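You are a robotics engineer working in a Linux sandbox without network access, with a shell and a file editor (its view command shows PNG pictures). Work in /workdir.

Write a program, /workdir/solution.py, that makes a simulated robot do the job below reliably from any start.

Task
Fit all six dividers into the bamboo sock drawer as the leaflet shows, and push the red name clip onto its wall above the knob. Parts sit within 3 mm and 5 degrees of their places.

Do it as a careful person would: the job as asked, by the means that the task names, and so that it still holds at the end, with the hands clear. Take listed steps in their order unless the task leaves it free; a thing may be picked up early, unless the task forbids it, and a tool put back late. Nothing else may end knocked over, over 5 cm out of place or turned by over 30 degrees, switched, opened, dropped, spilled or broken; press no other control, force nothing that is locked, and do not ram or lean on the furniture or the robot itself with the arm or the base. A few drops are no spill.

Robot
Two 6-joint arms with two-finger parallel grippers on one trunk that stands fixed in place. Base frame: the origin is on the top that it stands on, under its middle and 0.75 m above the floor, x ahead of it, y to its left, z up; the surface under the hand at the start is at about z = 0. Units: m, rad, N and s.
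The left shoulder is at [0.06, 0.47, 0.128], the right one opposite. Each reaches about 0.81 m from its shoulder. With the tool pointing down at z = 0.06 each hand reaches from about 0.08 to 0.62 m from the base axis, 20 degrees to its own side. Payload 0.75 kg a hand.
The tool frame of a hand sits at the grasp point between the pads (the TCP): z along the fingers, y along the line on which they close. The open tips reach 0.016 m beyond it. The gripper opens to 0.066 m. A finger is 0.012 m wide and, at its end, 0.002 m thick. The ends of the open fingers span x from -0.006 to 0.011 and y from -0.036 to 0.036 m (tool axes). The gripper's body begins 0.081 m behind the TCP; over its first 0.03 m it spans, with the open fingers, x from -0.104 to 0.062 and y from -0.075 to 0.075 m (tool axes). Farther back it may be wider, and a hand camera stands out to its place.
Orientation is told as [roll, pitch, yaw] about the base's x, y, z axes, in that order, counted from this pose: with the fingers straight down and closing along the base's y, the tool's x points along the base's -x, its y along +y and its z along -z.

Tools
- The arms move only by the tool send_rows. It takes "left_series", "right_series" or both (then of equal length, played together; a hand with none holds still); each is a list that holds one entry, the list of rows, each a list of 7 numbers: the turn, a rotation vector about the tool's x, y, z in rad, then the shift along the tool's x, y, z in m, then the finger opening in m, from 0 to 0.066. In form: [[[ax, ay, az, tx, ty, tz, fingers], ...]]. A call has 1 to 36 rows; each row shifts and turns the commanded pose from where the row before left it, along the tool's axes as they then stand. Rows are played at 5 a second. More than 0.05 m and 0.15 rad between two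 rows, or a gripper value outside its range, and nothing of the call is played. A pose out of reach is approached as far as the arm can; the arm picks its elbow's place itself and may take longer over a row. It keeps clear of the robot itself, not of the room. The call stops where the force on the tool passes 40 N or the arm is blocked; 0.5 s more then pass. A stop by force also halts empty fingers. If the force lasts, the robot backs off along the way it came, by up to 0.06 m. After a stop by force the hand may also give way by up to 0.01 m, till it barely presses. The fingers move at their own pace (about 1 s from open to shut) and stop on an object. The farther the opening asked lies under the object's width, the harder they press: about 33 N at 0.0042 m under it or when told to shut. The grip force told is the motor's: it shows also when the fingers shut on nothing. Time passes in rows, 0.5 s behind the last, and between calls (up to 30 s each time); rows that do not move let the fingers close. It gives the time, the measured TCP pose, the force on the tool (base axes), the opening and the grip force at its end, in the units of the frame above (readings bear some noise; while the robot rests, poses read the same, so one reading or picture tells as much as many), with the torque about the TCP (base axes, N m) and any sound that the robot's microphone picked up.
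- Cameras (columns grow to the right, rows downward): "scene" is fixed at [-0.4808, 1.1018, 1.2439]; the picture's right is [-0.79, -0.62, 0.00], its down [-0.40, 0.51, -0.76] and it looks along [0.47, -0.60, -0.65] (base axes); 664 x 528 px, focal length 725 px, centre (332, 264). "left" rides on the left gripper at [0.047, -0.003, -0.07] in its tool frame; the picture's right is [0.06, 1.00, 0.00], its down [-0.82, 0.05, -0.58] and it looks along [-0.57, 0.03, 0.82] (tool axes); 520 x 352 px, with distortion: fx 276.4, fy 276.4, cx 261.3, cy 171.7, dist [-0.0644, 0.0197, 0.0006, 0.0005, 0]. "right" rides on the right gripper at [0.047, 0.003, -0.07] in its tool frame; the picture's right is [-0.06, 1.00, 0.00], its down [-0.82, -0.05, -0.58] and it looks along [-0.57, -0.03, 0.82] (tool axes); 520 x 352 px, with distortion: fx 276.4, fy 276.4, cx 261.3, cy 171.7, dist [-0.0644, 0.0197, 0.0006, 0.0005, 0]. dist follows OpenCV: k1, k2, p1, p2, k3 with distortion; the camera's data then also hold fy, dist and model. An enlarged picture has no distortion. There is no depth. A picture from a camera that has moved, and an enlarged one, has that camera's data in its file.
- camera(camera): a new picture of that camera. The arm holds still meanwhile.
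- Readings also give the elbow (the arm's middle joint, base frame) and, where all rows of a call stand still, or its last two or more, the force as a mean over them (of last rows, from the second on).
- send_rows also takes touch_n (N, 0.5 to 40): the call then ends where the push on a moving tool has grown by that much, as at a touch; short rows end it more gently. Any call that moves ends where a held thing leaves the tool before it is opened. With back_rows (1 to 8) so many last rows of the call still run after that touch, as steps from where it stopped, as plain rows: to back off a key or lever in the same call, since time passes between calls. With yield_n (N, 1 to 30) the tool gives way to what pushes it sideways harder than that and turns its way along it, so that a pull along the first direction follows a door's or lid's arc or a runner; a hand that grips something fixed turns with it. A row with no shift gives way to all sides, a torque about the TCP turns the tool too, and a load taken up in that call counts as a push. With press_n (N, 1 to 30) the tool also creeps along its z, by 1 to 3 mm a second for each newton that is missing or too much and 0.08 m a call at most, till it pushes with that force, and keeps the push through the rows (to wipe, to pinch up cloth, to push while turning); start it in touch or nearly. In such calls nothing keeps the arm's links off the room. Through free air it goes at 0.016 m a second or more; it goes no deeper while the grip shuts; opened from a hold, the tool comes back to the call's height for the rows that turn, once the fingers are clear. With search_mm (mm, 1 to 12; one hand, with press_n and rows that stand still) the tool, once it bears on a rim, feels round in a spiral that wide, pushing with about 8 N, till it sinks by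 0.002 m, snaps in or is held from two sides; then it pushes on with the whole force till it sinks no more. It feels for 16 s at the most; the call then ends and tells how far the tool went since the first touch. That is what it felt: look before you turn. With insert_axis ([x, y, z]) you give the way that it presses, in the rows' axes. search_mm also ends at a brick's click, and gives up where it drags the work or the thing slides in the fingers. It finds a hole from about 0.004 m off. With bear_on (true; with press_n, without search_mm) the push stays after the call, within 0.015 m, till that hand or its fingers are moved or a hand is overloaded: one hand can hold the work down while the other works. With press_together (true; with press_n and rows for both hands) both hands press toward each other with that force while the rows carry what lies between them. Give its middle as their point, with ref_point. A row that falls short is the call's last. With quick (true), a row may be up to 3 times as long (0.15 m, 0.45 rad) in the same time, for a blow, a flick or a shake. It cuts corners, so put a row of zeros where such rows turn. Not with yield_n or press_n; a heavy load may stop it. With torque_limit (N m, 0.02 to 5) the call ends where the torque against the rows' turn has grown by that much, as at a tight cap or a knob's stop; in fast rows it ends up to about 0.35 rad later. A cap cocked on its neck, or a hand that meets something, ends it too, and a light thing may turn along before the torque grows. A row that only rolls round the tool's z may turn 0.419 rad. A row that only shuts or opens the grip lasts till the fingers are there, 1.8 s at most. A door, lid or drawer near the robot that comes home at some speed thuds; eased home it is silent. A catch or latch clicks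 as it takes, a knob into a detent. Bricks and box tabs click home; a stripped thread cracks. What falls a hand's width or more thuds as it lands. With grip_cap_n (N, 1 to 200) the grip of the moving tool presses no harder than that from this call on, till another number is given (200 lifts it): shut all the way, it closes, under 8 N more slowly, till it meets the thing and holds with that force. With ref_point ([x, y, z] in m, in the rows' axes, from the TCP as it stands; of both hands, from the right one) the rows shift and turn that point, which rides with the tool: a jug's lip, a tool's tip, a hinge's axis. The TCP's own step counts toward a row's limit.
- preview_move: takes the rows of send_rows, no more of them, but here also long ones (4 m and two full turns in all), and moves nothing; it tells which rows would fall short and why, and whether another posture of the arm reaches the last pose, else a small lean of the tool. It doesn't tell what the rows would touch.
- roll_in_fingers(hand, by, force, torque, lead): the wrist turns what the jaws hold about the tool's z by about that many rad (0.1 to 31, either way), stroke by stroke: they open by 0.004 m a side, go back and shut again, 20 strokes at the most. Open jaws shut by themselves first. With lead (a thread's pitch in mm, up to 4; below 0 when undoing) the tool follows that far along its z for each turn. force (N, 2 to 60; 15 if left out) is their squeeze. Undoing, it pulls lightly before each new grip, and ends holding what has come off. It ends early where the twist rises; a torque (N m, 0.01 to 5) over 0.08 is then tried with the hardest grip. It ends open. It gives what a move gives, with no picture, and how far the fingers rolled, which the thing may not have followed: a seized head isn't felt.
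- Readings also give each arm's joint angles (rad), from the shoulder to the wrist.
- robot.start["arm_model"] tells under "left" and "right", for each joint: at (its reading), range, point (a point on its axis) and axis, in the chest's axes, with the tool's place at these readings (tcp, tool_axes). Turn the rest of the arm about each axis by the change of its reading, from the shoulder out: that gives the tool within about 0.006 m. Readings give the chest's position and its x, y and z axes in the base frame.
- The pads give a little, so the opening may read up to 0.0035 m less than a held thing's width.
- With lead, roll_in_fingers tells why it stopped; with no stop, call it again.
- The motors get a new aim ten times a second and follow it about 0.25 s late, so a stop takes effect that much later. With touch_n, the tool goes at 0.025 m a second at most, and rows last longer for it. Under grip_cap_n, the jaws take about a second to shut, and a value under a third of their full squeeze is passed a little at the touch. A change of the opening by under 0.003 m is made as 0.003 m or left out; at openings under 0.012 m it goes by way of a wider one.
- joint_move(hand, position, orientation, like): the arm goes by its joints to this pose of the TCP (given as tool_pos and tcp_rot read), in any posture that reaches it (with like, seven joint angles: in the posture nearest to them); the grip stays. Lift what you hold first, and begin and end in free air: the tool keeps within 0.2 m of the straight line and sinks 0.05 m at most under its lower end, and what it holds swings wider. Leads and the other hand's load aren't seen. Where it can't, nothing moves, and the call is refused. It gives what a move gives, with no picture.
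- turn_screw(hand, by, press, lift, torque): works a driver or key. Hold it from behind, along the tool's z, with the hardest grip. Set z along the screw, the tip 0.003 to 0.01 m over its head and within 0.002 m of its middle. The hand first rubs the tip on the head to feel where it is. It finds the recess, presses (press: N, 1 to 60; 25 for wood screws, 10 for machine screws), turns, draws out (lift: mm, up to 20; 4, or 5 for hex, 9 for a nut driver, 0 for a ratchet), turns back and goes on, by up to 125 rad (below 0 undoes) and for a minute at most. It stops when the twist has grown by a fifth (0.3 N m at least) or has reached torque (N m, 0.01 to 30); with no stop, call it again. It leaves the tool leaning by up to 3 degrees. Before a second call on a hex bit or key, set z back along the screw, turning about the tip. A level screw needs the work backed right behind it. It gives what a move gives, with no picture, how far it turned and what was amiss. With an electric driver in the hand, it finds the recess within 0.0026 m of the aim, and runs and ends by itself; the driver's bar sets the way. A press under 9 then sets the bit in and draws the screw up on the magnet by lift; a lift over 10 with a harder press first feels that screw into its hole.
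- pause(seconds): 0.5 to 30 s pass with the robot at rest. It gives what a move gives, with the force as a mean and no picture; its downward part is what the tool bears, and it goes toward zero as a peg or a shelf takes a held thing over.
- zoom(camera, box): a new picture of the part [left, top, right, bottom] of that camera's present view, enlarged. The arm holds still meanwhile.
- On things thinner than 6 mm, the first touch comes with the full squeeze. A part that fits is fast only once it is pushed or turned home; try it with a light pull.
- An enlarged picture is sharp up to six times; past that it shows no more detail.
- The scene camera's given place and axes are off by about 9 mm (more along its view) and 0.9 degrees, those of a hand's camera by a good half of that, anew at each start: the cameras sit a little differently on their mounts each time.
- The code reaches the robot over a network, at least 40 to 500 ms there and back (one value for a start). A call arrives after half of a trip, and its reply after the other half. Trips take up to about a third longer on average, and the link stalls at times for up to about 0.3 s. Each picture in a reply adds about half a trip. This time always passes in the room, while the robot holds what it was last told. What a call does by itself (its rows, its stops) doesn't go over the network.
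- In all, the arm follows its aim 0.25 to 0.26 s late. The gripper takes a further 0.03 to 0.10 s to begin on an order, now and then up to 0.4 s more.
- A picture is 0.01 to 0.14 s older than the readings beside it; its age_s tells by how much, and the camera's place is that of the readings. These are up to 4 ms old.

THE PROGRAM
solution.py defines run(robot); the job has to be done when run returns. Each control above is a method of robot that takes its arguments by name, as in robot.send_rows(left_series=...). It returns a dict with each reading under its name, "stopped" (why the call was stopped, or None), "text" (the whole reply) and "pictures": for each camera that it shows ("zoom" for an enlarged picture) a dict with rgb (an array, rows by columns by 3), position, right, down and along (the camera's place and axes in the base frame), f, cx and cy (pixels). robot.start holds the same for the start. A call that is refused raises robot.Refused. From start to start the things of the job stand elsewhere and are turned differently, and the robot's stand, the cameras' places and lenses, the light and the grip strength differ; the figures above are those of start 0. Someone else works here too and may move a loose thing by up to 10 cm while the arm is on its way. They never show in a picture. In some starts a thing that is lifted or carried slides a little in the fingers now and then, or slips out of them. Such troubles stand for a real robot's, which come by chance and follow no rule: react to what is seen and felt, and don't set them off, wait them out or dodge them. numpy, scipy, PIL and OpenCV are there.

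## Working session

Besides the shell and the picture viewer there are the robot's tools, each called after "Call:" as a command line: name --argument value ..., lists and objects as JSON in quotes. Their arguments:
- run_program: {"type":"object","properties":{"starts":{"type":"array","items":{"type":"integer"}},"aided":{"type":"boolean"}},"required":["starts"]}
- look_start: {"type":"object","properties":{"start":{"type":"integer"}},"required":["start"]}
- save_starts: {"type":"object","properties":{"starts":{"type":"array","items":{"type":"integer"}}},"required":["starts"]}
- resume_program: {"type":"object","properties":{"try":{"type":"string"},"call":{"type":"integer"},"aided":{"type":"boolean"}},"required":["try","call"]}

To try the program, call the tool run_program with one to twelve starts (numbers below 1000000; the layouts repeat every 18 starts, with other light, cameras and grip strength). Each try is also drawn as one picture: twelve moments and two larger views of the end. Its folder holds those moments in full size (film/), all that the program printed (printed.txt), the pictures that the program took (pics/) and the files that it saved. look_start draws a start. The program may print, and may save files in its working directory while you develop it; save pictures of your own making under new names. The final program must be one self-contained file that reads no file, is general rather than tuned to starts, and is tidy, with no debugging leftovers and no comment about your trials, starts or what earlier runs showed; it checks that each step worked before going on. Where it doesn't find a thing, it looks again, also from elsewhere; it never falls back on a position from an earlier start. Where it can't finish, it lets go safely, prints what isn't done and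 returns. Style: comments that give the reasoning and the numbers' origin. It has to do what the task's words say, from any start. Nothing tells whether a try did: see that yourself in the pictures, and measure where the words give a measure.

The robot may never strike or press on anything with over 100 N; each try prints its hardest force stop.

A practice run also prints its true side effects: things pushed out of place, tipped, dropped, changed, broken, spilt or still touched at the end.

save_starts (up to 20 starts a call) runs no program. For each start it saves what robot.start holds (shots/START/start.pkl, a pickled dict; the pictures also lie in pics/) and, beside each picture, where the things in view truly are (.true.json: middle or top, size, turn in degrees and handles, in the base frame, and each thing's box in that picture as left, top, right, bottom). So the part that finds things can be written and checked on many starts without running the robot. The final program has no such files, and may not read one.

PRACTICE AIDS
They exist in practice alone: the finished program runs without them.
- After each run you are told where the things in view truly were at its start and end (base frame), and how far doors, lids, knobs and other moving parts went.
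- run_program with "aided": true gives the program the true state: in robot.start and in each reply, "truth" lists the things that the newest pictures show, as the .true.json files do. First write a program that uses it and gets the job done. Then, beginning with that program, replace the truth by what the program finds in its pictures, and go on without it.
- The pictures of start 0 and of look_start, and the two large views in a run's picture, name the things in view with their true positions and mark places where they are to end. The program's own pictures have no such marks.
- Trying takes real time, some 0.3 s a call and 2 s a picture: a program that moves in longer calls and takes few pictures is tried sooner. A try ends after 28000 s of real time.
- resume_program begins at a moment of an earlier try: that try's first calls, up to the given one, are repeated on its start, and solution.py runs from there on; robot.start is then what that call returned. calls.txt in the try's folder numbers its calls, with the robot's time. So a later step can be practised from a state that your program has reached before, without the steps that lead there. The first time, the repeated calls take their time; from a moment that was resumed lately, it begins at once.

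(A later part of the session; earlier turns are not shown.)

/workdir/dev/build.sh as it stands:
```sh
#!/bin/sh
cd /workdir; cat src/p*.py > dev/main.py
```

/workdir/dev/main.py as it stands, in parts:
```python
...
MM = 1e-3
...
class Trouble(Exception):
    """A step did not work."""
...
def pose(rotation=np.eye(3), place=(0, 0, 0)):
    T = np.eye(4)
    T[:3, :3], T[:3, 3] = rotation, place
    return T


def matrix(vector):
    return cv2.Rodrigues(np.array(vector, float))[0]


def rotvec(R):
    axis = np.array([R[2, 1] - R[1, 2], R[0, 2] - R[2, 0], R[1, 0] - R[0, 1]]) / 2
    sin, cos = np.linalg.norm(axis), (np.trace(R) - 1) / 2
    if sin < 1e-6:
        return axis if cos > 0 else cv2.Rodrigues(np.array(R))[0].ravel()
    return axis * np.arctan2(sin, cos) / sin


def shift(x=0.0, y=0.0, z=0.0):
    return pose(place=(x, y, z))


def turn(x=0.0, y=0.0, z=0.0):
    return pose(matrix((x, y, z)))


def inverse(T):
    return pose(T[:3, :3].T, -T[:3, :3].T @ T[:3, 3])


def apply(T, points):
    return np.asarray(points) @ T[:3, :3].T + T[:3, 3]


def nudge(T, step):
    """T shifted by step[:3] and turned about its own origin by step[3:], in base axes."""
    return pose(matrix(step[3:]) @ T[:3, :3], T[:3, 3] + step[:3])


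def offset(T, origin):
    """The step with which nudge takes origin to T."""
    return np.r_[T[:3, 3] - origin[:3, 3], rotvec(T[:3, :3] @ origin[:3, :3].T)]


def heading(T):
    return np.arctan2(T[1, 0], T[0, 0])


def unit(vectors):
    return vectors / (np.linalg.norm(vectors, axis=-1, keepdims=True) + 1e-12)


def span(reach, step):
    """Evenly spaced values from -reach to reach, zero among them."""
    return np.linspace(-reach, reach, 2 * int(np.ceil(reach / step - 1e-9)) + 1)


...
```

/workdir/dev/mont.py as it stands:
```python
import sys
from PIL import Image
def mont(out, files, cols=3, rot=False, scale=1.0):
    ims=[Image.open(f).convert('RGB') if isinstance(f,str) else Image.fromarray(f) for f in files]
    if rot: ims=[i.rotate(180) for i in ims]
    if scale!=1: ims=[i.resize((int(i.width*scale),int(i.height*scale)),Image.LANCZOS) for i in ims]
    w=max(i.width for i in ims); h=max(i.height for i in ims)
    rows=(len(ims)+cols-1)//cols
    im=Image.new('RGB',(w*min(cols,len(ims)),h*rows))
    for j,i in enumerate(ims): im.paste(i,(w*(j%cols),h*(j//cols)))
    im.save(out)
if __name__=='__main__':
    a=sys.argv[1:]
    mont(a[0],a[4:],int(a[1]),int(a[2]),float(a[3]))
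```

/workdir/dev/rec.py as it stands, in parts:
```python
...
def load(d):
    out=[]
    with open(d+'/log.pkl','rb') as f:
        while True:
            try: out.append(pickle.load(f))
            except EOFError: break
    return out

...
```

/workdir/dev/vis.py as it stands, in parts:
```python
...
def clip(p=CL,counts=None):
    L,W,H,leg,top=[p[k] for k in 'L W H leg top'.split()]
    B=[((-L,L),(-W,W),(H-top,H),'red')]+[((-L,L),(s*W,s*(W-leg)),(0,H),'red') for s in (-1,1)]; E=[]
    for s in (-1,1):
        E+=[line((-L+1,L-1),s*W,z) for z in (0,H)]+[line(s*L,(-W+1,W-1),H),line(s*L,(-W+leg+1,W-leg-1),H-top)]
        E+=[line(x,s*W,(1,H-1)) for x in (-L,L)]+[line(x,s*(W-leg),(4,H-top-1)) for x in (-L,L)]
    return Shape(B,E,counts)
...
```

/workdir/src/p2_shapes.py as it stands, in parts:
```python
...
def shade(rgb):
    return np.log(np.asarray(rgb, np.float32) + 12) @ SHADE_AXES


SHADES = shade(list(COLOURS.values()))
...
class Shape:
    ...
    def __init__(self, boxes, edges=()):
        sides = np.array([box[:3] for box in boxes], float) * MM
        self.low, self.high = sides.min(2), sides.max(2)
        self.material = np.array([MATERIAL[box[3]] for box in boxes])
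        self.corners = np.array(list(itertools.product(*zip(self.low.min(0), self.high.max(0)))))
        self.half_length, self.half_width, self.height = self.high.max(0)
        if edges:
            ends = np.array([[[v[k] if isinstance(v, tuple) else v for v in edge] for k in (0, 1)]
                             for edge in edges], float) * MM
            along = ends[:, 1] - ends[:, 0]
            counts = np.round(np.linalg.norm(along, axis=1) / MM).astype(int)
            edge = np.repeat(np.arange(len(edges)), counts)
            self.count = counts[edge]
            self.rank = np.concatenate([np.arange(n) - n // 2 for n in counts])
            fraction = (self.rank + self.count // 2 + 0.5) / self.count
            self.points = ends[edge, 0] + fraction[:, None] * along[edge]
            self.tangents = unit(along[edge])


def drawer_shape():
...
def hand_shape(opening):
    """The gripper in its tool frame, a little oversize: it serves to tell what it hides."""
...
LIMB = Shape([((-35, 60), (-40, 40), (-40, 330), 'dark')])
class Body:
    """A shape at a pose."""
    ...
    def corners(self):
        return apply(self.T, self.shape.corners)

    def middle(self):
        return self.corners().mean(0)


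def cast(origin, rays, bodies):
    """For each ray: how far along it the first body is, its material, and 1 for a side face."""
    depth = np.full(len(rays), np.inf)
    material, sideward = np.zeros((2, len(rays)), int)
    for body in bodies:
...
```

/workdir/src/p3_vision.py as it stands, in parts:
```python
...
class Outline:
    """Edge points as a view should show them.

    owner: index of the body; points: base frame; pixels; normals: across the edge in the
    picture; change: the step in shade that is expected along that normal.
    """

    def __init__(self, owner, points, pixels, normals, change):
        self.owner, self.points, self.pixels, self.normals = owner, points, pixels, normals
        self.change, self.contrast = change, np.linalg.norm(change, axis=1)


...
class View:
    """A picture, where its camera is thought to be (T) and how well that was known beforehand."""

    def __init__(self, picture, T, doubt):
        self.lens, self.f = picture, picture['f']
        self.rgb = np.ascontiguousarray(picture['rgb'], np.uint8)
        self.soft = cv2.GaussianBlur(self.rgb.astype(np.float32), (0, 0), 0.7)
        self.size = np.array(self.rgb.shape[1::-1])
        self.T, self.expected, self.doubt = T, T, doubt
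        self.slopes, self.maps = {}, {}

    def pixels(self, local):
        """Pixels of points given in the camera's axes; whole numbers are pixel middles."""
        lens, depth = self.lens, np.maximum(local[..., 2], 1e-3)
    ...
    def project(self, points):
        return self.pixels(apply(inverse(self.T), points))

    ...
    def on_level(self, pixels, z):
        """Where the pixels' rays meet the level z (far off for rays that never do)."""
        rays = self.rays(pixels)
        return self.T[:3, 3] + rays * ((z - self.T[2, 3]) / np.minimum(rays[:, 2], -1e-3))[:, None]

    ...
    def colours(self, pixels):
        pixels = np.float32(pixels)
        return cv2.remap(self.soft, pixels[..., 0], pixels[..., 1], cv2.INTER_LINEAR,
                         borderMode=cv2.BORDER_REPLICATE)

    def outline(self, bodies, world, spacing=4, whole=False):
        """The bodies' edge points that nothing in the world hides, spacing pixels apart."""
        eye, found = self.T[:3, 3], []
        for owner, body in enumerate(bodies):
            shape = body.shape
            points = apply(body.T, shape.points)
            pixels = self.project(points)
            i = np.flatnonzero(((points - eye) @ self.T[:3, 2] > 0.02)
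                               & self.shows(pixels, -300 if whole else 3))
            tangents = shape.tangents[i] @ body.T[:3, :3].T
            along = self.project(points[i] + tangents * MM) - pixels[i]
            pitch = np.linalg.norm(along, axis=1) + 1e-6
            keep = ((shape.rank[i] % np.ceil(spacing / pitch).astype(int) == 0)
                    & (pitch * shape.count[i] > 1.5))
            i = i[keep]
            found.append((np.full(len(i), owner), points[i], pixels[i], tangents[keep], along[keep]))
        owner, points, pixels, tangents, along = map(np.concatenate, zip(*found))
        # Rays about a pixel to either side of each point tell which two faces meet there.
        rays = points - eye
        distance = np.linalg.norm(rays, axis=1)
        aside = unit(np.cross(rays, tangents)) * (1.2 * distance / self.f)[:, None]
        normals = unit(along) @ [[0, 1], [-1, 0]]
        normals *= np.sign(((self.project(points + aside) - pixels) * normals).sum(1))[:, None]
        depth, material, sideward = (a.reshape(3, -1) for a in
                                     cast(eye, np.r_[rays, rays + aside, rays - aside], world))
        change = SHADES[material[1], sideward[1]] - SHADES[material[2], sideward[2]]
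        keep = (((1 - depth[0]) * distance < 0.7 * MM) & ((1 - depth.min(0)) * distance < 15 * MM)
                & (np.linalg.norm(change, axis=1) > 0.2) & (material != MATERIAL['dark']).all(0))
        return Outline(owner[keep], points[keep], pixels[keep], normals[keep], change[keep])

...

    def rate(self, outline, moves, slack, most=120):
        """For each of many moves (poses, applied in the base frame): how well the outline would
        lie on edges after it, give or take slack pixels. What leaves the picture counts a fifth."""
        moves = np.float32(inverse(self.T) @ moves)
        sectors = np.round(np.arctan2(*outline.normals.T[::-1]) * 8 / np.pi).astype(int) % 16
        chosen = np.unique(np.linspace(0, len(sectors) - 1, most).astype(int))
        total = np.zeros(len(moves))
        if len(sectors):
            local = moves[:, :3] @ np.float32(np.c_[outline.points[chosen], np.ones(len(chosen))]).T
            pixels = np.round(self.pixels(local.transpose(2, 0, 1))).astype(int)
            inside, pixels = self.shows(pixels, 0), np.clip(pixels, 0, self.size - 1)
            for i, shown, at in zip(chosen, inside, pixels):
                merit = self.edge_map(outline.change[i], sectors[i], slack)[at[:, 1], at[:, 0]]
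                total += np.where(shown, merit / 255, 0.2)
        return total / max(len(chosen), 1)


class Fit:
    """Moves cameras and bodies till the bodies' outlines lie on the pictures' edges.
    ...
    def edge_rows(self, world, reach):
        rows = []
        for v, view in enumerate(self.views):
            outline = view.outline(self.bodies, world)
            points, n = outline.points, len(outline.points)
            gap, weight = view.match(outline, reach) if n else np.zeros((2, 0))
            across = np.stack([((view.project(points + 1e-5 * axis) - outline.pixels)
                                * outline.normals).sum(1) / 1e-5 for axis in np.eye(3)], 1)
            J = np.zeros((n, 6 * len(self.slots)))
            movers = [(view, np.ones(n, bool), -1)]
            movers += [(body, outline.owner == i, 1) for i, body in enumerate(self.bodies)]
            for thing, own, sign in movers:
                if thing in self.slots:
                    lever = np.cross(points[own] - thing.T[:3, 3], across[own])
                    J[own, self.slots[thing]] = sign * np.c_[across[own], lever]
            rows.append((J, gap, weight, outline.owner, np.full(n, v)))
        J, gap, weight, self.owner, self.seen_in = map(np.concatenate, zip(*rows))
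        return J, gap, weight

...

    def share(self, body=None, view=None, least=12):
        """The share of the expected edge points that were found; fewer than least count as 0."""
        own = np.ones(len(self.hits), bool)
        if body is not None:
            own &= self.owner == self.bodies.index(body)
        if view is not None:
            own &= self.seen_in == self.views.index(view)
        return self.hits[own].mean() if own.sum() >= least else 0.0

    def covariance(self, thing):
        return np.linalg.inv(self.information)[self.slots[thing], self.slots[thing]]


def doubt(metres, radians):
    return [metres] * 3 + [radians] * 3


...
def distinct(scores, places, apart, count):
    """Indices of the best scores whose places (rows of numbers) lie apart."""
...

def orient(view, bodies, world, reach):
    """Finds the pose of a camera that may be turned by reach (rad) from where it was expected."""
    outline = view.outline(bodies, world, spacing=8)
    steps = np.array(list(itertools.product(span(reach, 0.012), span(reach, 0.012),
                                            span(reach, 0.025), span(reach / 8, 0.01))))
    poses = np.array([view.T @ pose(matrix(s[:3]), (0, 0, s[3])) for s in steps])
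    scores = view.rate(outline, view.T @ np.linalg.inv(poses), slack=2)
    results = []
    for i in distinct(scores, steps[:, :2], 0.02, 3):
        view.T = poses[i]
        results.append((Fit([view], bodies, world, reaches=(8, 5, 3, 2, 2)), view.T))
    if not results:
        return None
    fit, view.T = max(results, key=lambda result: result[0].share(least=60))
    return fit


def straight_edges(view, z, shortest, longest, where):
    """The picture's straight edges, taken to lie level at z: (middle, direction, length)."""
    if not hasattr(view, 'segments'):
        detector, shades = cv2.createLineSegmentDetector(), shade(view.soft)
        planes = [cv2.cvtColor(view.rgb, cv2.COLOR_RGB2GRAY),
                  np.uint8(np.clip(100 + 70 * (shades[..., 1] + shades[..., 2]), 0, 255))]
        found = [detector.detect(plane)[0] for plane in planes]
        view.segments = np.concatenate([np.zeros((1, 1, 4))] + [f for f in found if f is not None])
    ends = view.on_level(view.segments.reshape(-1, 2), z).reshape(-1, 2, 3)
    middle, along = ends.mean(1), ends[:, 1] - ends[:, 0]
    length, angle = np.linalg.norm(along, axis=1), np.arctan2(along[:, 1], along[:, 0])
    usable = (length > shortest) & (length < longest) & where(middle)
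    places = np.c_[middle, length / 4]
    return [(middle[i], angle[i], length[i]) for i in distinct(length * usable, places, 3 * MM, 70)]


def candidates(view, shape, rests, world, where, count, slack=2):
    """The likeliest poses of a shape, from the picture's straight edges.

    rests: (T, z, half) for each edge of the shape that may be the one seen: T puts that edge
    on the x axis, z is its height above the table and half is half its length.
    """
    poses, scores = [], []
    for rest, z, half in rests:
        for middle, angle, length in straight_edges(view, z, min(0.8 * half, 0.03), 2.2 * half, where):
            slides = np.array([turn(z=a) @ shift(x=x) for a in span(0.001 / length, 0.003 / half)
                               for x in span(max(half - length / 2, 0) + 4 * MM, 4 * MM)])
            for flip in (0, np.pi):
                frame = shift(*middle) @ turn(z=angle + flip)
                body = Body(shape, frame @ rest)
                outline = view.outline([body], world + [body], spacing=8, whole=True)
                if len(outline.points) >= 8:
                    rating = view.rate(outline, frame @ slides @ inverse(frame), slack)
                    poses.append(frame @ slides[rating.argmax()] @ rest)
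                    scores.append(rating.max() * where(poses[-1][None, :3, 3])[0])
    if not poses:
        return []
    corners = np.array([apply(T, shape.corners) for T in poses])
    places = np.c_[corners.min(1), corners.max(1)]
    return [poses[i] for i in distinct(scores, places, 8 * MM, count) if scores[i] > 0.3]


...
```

```bash
cd /workdir; python - <<'E'
import re
p='src/p2_shapes.py'; s=open(p).read()
s=s.replace("""            self.tangents = unit(along[edge])
""","""            self.tangents = unit(along[edge])
            self.axis = np.abs(self.tangents).argmax(1)
""")
s=s.replace("""        self.half_length, self.half_width, self.height = self.high.max(0)
""","""        self.half_length, self.half_width, self.height = self.high.max(0)
        self.hues = SHADES[self.material[0], :, 1:]
""")
s=s.replace("""    def middle(self):
        return self.corners().mean(0)
""","""    def middle(self):
        return self.corners().mean(0)

    def distances(self, points):
        local = apply(inverse(self.T), points)[:, None]
        outside = np.maximum(np.maximum(self.shape.low - local, local - self.shape.high), 0)
        return np.sqrt((outside ** 2).sum(2).min(1))
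""")
open(p,'w').write(s)

p='src/p3_vision.py'; s=open(p).read()
s=s.replace('''    owner: index of the body; points: base frame; pixels; normals: across the edge in the
    picture; change: the step in shade that is expected along that normal.
    """

    def __init__(self, owner, points, pixels, normals, change):
        self.owner, self.points, self.pixels, self.normals = owner, points, pixels, normals
        self.change, self.contrast = change, np.linalg.norm(change, axis=1)
''','''    owner: index of the body; axis: the body's axis along which the edge runs; points: in the
    base frame; normals: across the edge in the picture; change: the step in shade along them.
    """

    def __init__(self, owner, axis, points, pixels, normals, change):
        self.owner, self.axis, self.points, self.pixels = owner, axis, points, pixels
        self.normals, self.change, self.contrast = normals, change, np.linalg.norm(change, axis=1)
''')
s=s.replace('''    """A picture, where its camera is thought to be (T) and how well that was known beforehand."""

    def __init__(self, picture, T, doubt):
        self.lens, self.f = picture, picture['f']
''','''    """A picture, its camera's pose (T), how well that was known, and the arms as they stood."""

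    def __init__(self, picture, T, doubt, screens=()):
        self.lens, self.f, self.screens = picture, picture['f'], list(screens)
''')
s=s.replace('''            found.append((np.full(len(i), owner), points[i], pixels[i], tangents[keep], along[keep]))
        owner, points, pixels, tangents, along = map(np.concatenate, zip(*found))
''','''            found.append((np.full(len(i), owner), shape.axis[i], points[i], pixels[i],
                          tangents[keep], along[keep]))
        owner, axis, points, pixels, tangents, along = map(np.concatenate, zip(*found))
''')
s=s.replace('''        depth, material, sideward = (a.reshape(3, -1) for a in
                                     cast(eye, np.r_[rays, rays + aside, rays - aside], world))
''','''        met = cast(eye, np.r_[rays, rays + aside, rays - aside], world + self.screens)
        depth, material, sideward = (a.reshape(3, -1) for a in met)
''')
s=s.replace("return Outline(owner[keep], points[keep], pixels[keep], normals[keep], change[keep])","return Outline(*(a[keep] for a in (owner, axis, points, pixels, normals, change)))")
s=s.replace('''    def rate(self, outline, moves, slack, most=120):''','''    def rate(self, outline, moves, slack):''')
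s=s.replace('''        chosen = np.unique(np.linspace(0, len(sectors) - 1, most).astype(int))
''','''        # Up to 40 points for each axis, or the long edges would drown the ends and slots.
        groups = [np.flatnonzero(outline.axis == k) for k in range(3)]
        chosen = np.concatenate([group[::len(group) // 40 + 1] for group in groups])
''')
s=s.replace('''            rows.append((J, gap, weight, outline.owner, np.full(n, v)))
        J, gap, weight, self.owner, self.seen_in = map(np.concatenate, zip(*rows))
''','''            rows.append((J, gap, weight, outline.owner, outline.axis, np.full(n, v)))
        J, gap, weight, self.owner, self.axis, self.seen_in = map(np.concatenate, zip(*rows))
''')
a=s.index("    def share("); b=s.index("    def covariance")
s=s[:a]+'''    def found(self, body=None, view=None):
        """How well each expected edge point was found, sorted by the edges' axes."""
        own = np.ones(len(self.hits), bool)
        if body is not None:
            own &= self.owner == self.bodies.index(body)
        if view is not None:
            own &= self.seen_in == self.views.index(view)
        return [self.hits[own & (self.axis == k)] for k in range(3)]

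    def share(self, body=None, view=None):
        """The share of the expected edges that were found: over 0.7 if right, under 0.5 if not.

        The root lets short edges count, and a few points alone can't reach a high share.
        """
        groups = self.found(body, view)
        weights = np.sqrt([len(group) for group in groups])
        return sum(g.sum() / max(w, 1) for g, w in zip(groups, weights)) / max(weights.sum(), 9)

'''+s[b:]
a=s.index("def orient("); b=s.index("def candidates")
s=s[:a]+'''def orient(view, bodies, world, reach):
    """Finds the pose of a camera that may be turned by reach (rad) from where it was expected."""
    outline, turns = view.outline(bodies, world, spacing=8), span(reach, 4 / view.f)
    steps = np.array(list(itertools.product(turns, turns, span(reach, 0.025),
                                            span(reach / 8, 0.01))))
    poses = np.array([view.T @ pose(matrix(s[:3]), (0, 0, s[3])) for s in steps])
    scores = view.rate(outline, view.T @ np.linalg.inv(poses), slack=2)
    results = []
    for T in [view.T] + list(poses[distinct(scores, steps[:, :2], 6 / view.f, 3)]):
        view.T = T
        results.append((Fit([view], bodies, world, reaches=(8, 5, 3, 2, 2)), view.T))
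    fit, view.T = max(results, key=lambda result: result[0].share())
    return fit


def straight_edges(view, hues, z, shortest, longest, where):
    """Straight edges beside such hues, taken to lie level at z: (middle, direction, length)."""
    if not hasattr(view, 'segments'):
        detector, shades = cv2.createLineSegmentDetector(), shade(view.soft)
        planes = [cv2.cvtColor(view.rgb, cv2.COLOR_RGB2GRAY),
                  np.uint8(np.clip(100 + 70 * (shades[..., 1] + shades[..., 2]), 0, 255))]
        found = [detector.detect(plane)[0] for plane in planes]
        view.segments = np.concatenate([np.zeros((1, 1, 4))] + [f for f in found if f is not None])
    a, b = view.segments[..., :2], view.segments[..., 2:]
    beside = (a + b) / 2 + unit(b - a) @ [[0, 1], [-1, 0]] * [[-2], [2]]
    off_hue = np.linalg.norm(shade(view.colours(beside))[..., None, 1:] - hues, axis=-1).min((1, 2))
    ends = view.on_level(view.segments.reshape(-1, 2), z).reshape(-1, 2, 3)
    middle, along = ends.mean(1), ends[:, 1] - ends[:, 0]
    length, angle = np.linalg.norm(along, axis=1), np.arctan2(along[:, 1], along[:, 0])
    usable = ((length > shortest) & (length < longest) & where(middle)
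              & (off_hue < 0.35 + 0.2 * np.abs(hues).max()))
    places = np.c_[middle, length / 4]
    return [(middle[i], angle[i], length[i]) for i in distinct(length * usable, places, 3 * MM, 50)]


'''+s[b:]
s=s.replace('''        for middle, angle, length in straight_edges(view, z, min(0.8 * half, 0.03), 2.2 * half, where):
''','''        edges = straight_edges(view, shape.hues, z, min(0.8 * half, 0.03), 2.2 * half, where)
        for middle, angle, length in edges:
''')
s+='''

# A finger's edges against the background, as its hand's camera sees them (tool frame, mm; y is
# counted from the pad): the far side, the tip and the near side.
FINGER_EDGES = np.array([[(-13.7, 3.39, -20), (-1.0, 0, 16)], [(0.0, 0, 16), (6.8, 0, 16)],
                         [(9.0, 1.53, 16), (16.1, 17.56, -20)]]) * MM


class FingerView(View):
    """A hand camera's picture of its own open fingers; T is the camera in the tool frame."""

    def outline(self, bodies=(), world=()):
        lines = [(edge + (0, WIDE / 2, 0)) * (1, s, 1) for s in (-1, 1) for edge in FINGER_EDGES]
        runs = [np.linspace(a, b, int(np.linalg.norm(b - a) / MM))[1:-1] for a, b in lines]
        points = np.concatenate(runs)
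        tangents = np.concatenate([np.gradient(run, axis=0) for run in runs])
        pixels, none = self.project(points), np.zeros(len(points), int)
        normals = unit(self.project(points + 0.1 * tangents) - pixels) @ [[0, -1], [1, 0]]
        return Outline(none, none, points, pixels, normals * np.sign(points[:, 1:2]),
                       np.tile([0.8, 0, 0], (len(points), 1)))


def camera_mount(pictures, nominal):
    """Where a hand camera truly sits, from its fingers. In the mean of pictures from many poses
    only they stay sharp. Mounts differ by up to 2 cm, but by only a fraction of a degree."""
    mean = np.mean([picture['rgb'] for picture in pictures], 0)
    view = FingerView(dict(pictures[0], rgb=mean), nominal, doubt(6 * MM, 0.004))
    steps = np.array(list(itertools.product(span(0.016, MM), span(0.016, MM), span(0.024, 2 * MM))))
    poses = np.array([nominal @ shift(*step) for step in steps])
    scores = view.rate(view.outline(), nominal @ np.linalg.inv(poses), slack=2)
    results = []
    for i in distinct(scores + 1e-3, steps, 3 * MM, 6):
        view.T = poses[i]
        results.append((Fit([view], [], [], reaches=(6, 4, 3, 2, 2)).share(), view.T))
    return max(results, key=lambda result: result[0])
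'''
open(p,'w').write(s)
E
cat > src/p4_arm.py <<'E'


# ---------------------------------------------------------------------------------------------
# The arms
# ---------------------------------------------------------------------------------------------

WIDE = 0.066                                             # the gripper's full opening
DOWN = pose(np.diag([-1.0, 1.0, -1.0]))                  # the tool at zero roll, pitch and yaw
UPPER, FORE, HAND = np.array([0.0595, 0, 0.3]), 0.3, 0.1997  # link lengths, from the arm model
# The joints' ranges less a margin, which also keeps elbow and wrist from stretching out straight.
LOWEST = np.array([-2.6, -1.6, 0.42, -2.4, 0.22, -2.95])
HIGHEST = np.array([2.6, 1.17, 2.85, 2.4, 2.12, 2.95])
LIGHT_JOINTS = [0, 3, 4, 5]  # these carry little weight and so move in fine steps


def hand_spheres(opening):
    """Spheres (x, y, z, radius) round the gripper, in its tool frame."""
    half = opening / 2 / MM
    spheres = [(47, 0, -80, 26), (-75, 0, -115, 42), (0, 0, -140, 50), (0, 0, -200, 50)]
    spheres += [(0, y, -97, 32) for y in (-52, -18, 18, 52)]
    for x, y, z, radius in ((3, 1, 12, 5), (3, 3, 4, 9), (2, 6, -10, 14), (0, 9, -30, 20),
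                            (0, 10, -58, 28)):
        spheres += [(x, s * (half + y), z, radius) for s in (-1, 1)]
    return np.array(spheres) * MM


class Arm:
    """One arm: its joints (q), its calibration, and moves that allow for its friction."""

    def __init__(self, robot, side):
        self.robot, self.side = robot, side
        self.shoulder = np.array([0.06, 0.47 if side == 'left' else -0.47, 0.1279])
        self.errors = np.zeros(16)  # joint offsets, sag, the base's place, the hand's pose
        self.bias = np.zeros(6)     # what the last look showed beyond these
        self.samples = []
        self.load = self.grip = None  # what it holds, and that thing's pose in the tool frame
        self.opening = WIDE
        self.read(robot.start)
        self.aim = self.links(self.q)[2]  # the commanded pose, from which rows count
        self.lens = robot.start['pictures'][side]
        self.mount = inverse(self.aim) @ camera_pose(self.lens)

    def read(self, reply):
        roll, pitch, yaw = reply[self.side + '_tcp_rot']
        T = shift(*reply[self.side + '_tool_pos']) @ turn(z=yaw) @ turn(y=pitch) @ turn(x=roll)
        self.q, self.width = self.joints(T @ DOWN), reply[self.side + '_grip_width']

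    def links(self, q):
        """The poses of upper arm, forearm and tool, as the motors have them."""
        upper = shift(*self.shoulder) @ turn(z=q[0]) @ turn(y=q[1])
        fore = upper @ pose(matrix((0, q[2], 0)), UPPER)
        wrist = fore @ pose(matrix((0, 0, q[3])) @ matrix((0, q[4], 0)), (0, 0, FORE))
        return upper, fore, wrist @ pose(matrix((0, 0, q[5])), (0, 0, HAND))

    def joints(self, T):
        """The inverse of links, with the elbow up and the wrist bent down."""
        wrist = T[:3, 3] - HAND * T[:3, 2] - self.shoulder
        far, upper, bend = np.linalg.norm(wrist), np.linalg.norm(UPPER), np.arctan2(*UPPER[::2])
        rise, fold = np.arccos(np.clip([(upper ** 2 + far ** 2 - FORE ** 2) / (2 * upper * far),
                                        (far ** 2 - upper ** 2 - FORE ** 2) / (2 * upper * FORE)],
                                       -1, 1))
        q = [np.arctan2(wrist[1], wrist[0]), np.arccos(wrist[2] / far) - rise - bend, fold + bend]
        R = (matrix((0, 0, q[0])) @ matrix((0, q[1] + q[2], 0))).T @ T[:3, :3]
        return np.array(q + [np.arctan2(R[1, 2], R[0, 2]), np.arccos(np.clip(R[2, 2], -1, 1)),
                             np.arctan2(R[2, 1], -R[2, 0])])

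    @staticmethod
    def reaches(q):
        """How far out the wrist is from the shoulder and from the elbow."""
        fore = FORE * np.sin(q[1] + q[2])
        return UPPER[0] * np.cos(q[1]) + UPPER[2] * np.sin(q[1]) + fore, fore

    def joint_errors(self, q):
        """True less read angles: offsets, and a sag of shoulder and elbow that grows with reach."""
        return self.errors[:6] + np.r_[0, self.errors[6:8] * self.reaches(q), 0, 0, 0]

    def ends(self):
        return shift(*self.errors[8:10]), pose(matrix(self.errors[13:]), self.errors[10:13])

    def true_links(self, q):
        base, hand = self.ends()
        upper, fore, tool = self.links(q + self.joint_errors(q))
        return base @ upper, base @ fore, nudge(base @ tool @ hand, self.bias)

    def tool(self, q=None):
        """Where the fingers truly are."""
        return self.true_links(self.q if q is None else q)[2]

    def solve(self, T, margin=0.0):
        """The joint readings at which the fingers truly are at T; None if that is out of reach."""
        base, hand = self.ends()
        true = self.joints(inverse(base) @ nudge(T, -self.bias) @ inverse(hand))
        q = true - self.joint_errors(true - self.joint_errors(true))
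        stretch = min(q[2], true[2]) > LOWEST[2] + 2 * margin
        return q if stretch and (q > LOWEST + margin).all() and (q < HIGHEST - margin).all() else None

    def calibrate(self):
        """Fits the errors to the camera poses that were measured: (q, pose, covariance)."""
        usual = np.r_[[0.04] * 6, 0.03, 0.03, 0.03, 0.03, [1.5 * MM] * 3, [0.006] * 3]
        unexplained = np.diag(np.square(doubt(0.8 * MM, 0.002)))
        scales = [np.linalg.cholesky(np.linalg.inv(c + unexplained)).T for *_, c in self.samples]
        self.bias = np.zeros(6)

        def misses(x):
            self.errors = x * usual
            return np.concatenate([x] + [scale @ offset(self.tool(q) @ self.mount, T)
                                         for (q, T, _), scale in zip(self.samples, scales)])

        result = least_squares(misses, self.errors / usual, loss='soft_l1', f_scale=2, max_nfev=12)
        self.errors = result.x * usual

    def bodies(self, q=None):
        upper, fore, tool = self.true_links(self.q if q is None else q)
        return [Body(LIMB, upper), Body(LIMB, fore), Body(hand_shape(self.width), tool)]

    def clearance(self, q, obstacles, opening=None, loaded=True):
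        """How far the arm and what it holds are from the obstacles."""
        upper, fore, tool = self.true_links(q)
        hand = hand_spheres(self.width if opening is None else opening)
        limb = np.outer([0.06, 0.12, 0.18, 0.24, 0.3], (0, 0, 1))
        points = [apply(tool, hand[:, :3]), apply(upper, limb), apply(fore, limb - (0, 0, 0.06))]
        radii = [hand[:, 3], np.full(10, 0.05)]
        if loaded and self.load:
            points.append(apply(tool @ self.grip, self.load.shape.points[::12]))
            radii.append(np.zeros(len(points[-1])))
        points, radii = np.concatenate(points), np.concatenate(radii)
        return min((body.distances(points) - radii).min() for body in obstacles)

    def friction(self, q):
        """Each joint's droop below its command, and the dead band round that (rad), as measured
        by comparing readings with commands. The shoulder's grow with the weight on it."""
        out = self.reaches(q)[0] - 0.45
        return (np.array([0, 22 + 58 * out, 5.5, 0, 0, 0]) * 1e-3,
                np.array([3.4, 18 + 27 * out, 9, 2.5, 4, 4.3]) * 1e-3)

    def send(self, commands, **options):
        """Plays joint commands as rows, 36 to a call."""
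        for first in range(0, len(commands), 36):
            rows = []
            for command in commands[first:first + 36]:
                aim = self.links(command)[2]
                step, self.aim = inverse(self.aim) @ aim, aim
                rows.append([float(x) for x in (*rotvec(step[:3, :3]), *step[:3, 3], self.opening)])
            reply = self.robot.send_rows(**{self.side + '_series': [rows]}, **options)
            self.read(reply)
            if self.load:
                self.load.T = self.tool() @ self.grip
            if reply['stopped']:
                self.take_up(reply)
                raise Trouble(f'the {self.side} arm was stopped: {reply["stopped"]}')
        return reply

    def take_up(self, reply):
        """After a stop the commanded pose is unknown; a joint move to the spot sets it anew."""
        self.aim = self.links(self.q)[2]
        try:
            self.read(self.robot.joint_move(hand=self.side,
                                            position=list(reply[self.side + '_tool_pos']),
                                            orientation=list(reply[self.side + '_tcp_rot']),
                                            like=list(reply[self.side + '_joint angles'])))
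        except self.robot.Refused:
            pass

    def follow(self, path):
        """Moves through joint positions. Each command leads its joint by the dead band; the last
        one lies in the band's middle, where the joint doesn't creep."""
        commands, way, anchor = [], np.zeros(6), self.q
        for i, q in enumerate(path):
            ahead = path[min(i + 2, len(path) - 1)]
            moving = np.abs(ahead - anchor) > 0.001
            way, anchor = np.where(moving, np.sign(ahead - anchor), way), np.where(moving, ahead, anchor)
            droop, band = self.friction(q)
            commands.append(q - droop + band * way)
        return self.send(commands + [commands[-1]] * 2 + [q - droop])

    def sweep(self, stops, pace=1.0):
        """Moves by the joints through the stops, with a soft start and end."""
        dense = np.concatenate([np.linspace(a, b, 12) for a, b in zip([self.q] + stops, stops)])
        tools = [self.tool(q) for q in dense]
        rows = np.cumsum([0] + [rows_between(a, b) / pace for a, b in zip(tools, tools[1:])])
        at = ease(rows[-1]) * rows[-1]
        self.follow(list(np.transpose([np.interp(at, rows, joint) for joint in dense.T])))

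    def line(self, goal, pace=0.4):
        """Moves the fingers straight to the goal."""
        start = self.tool()
        path = [self.solve(nudge(start, t * offset(goal, start)), margin=-0.04)
                for t in ease(rows_between(start, goal) / pace)]
        if any(q is None for q in path):
            raise Trouble(f'the {self.side} arm does not reach')
        self.follow(path)

    def trim(self, goal, point=np.eye(4), within=0.5 * MM):
        """Brings a point that rides with the tool exactly over its goal, at the right heading.

        Shoulder and elbow stick and slip by 2 mm, so they stay; the hand leans a little instead.
        The heading counts as its effect 15 cm out, at a long divider's end.
        """
        weights = np.array([1, 1, 0, 0.03, 0.03, 0.15])
        for _ in range(5):
            here = self.tool() @ point
            J = np.transpose([offset(self.tool(self.q + 1e-4 * axis) @ point, here) / 1e-4
                              for axis in np.eye(6)[LIGHT_JOINTS]]) * weights[:, None]
            miss, step = offset(goal @ point, here) * weights, np.zeros(6)
            step[LIGHT_JOINTS] = np.linalg.solve(J.T @ J + 0.03 ** 2 * np.eye(4), J.T @ miss)
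            if np.linalg.norm(miss[[0, 1, 5]]) < within:
                return
            droop, band = self.friction(self.q)
            command, way = self.joints(self.aim), np.sign(step)
            lead = np.clip((command + droop - self.q) * way, 0.7 * band, 2.5 * band)
            wanted = self.q - droop + lead * way + np.clip(step, -0.03, 0.03)
            self.send([np.where(np.abs(step) > 0.0005, wanted, command)])

    def set_fingers(self, opening):
        self.opening = opening
        self.send([self.joints(self.aim)] * 2)


def camera_pose(picture):
    u, _, v = np.linalg.svd(np.transpose([picture['right'], picture['down'], picture['along']]))
    return pose(u @ v, picture['position'])


def rows_between(a, b):
    """How many rows a move takes at 3 cm or 0.075 rad a row, which leaves room for the leads."""
    step = offset(a, b)
    return max(np.linalg.norm(step[:3]) / 0.03, np.linalg.norm(step[3:]) / 0.075)


def ease(rows):
    """Fractions of a way, row by row, with four rows to speed up and four to slow down."""
    speeds = np.convolve(np.ones(int(rows) + 1), np.ones(min(int(rows) + 1, 4)))
    return np.cumsum(speeds) / speeds.sum()
E
sh dev/build.sh; python dev/mont.py pics/m.png 3 1 1 runs/007_start{0,4}/mine/{009_left,011_right,013_left}.png runs/007_start{0,4,7}/mine/015_right.png
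```

```text
(no output)
```

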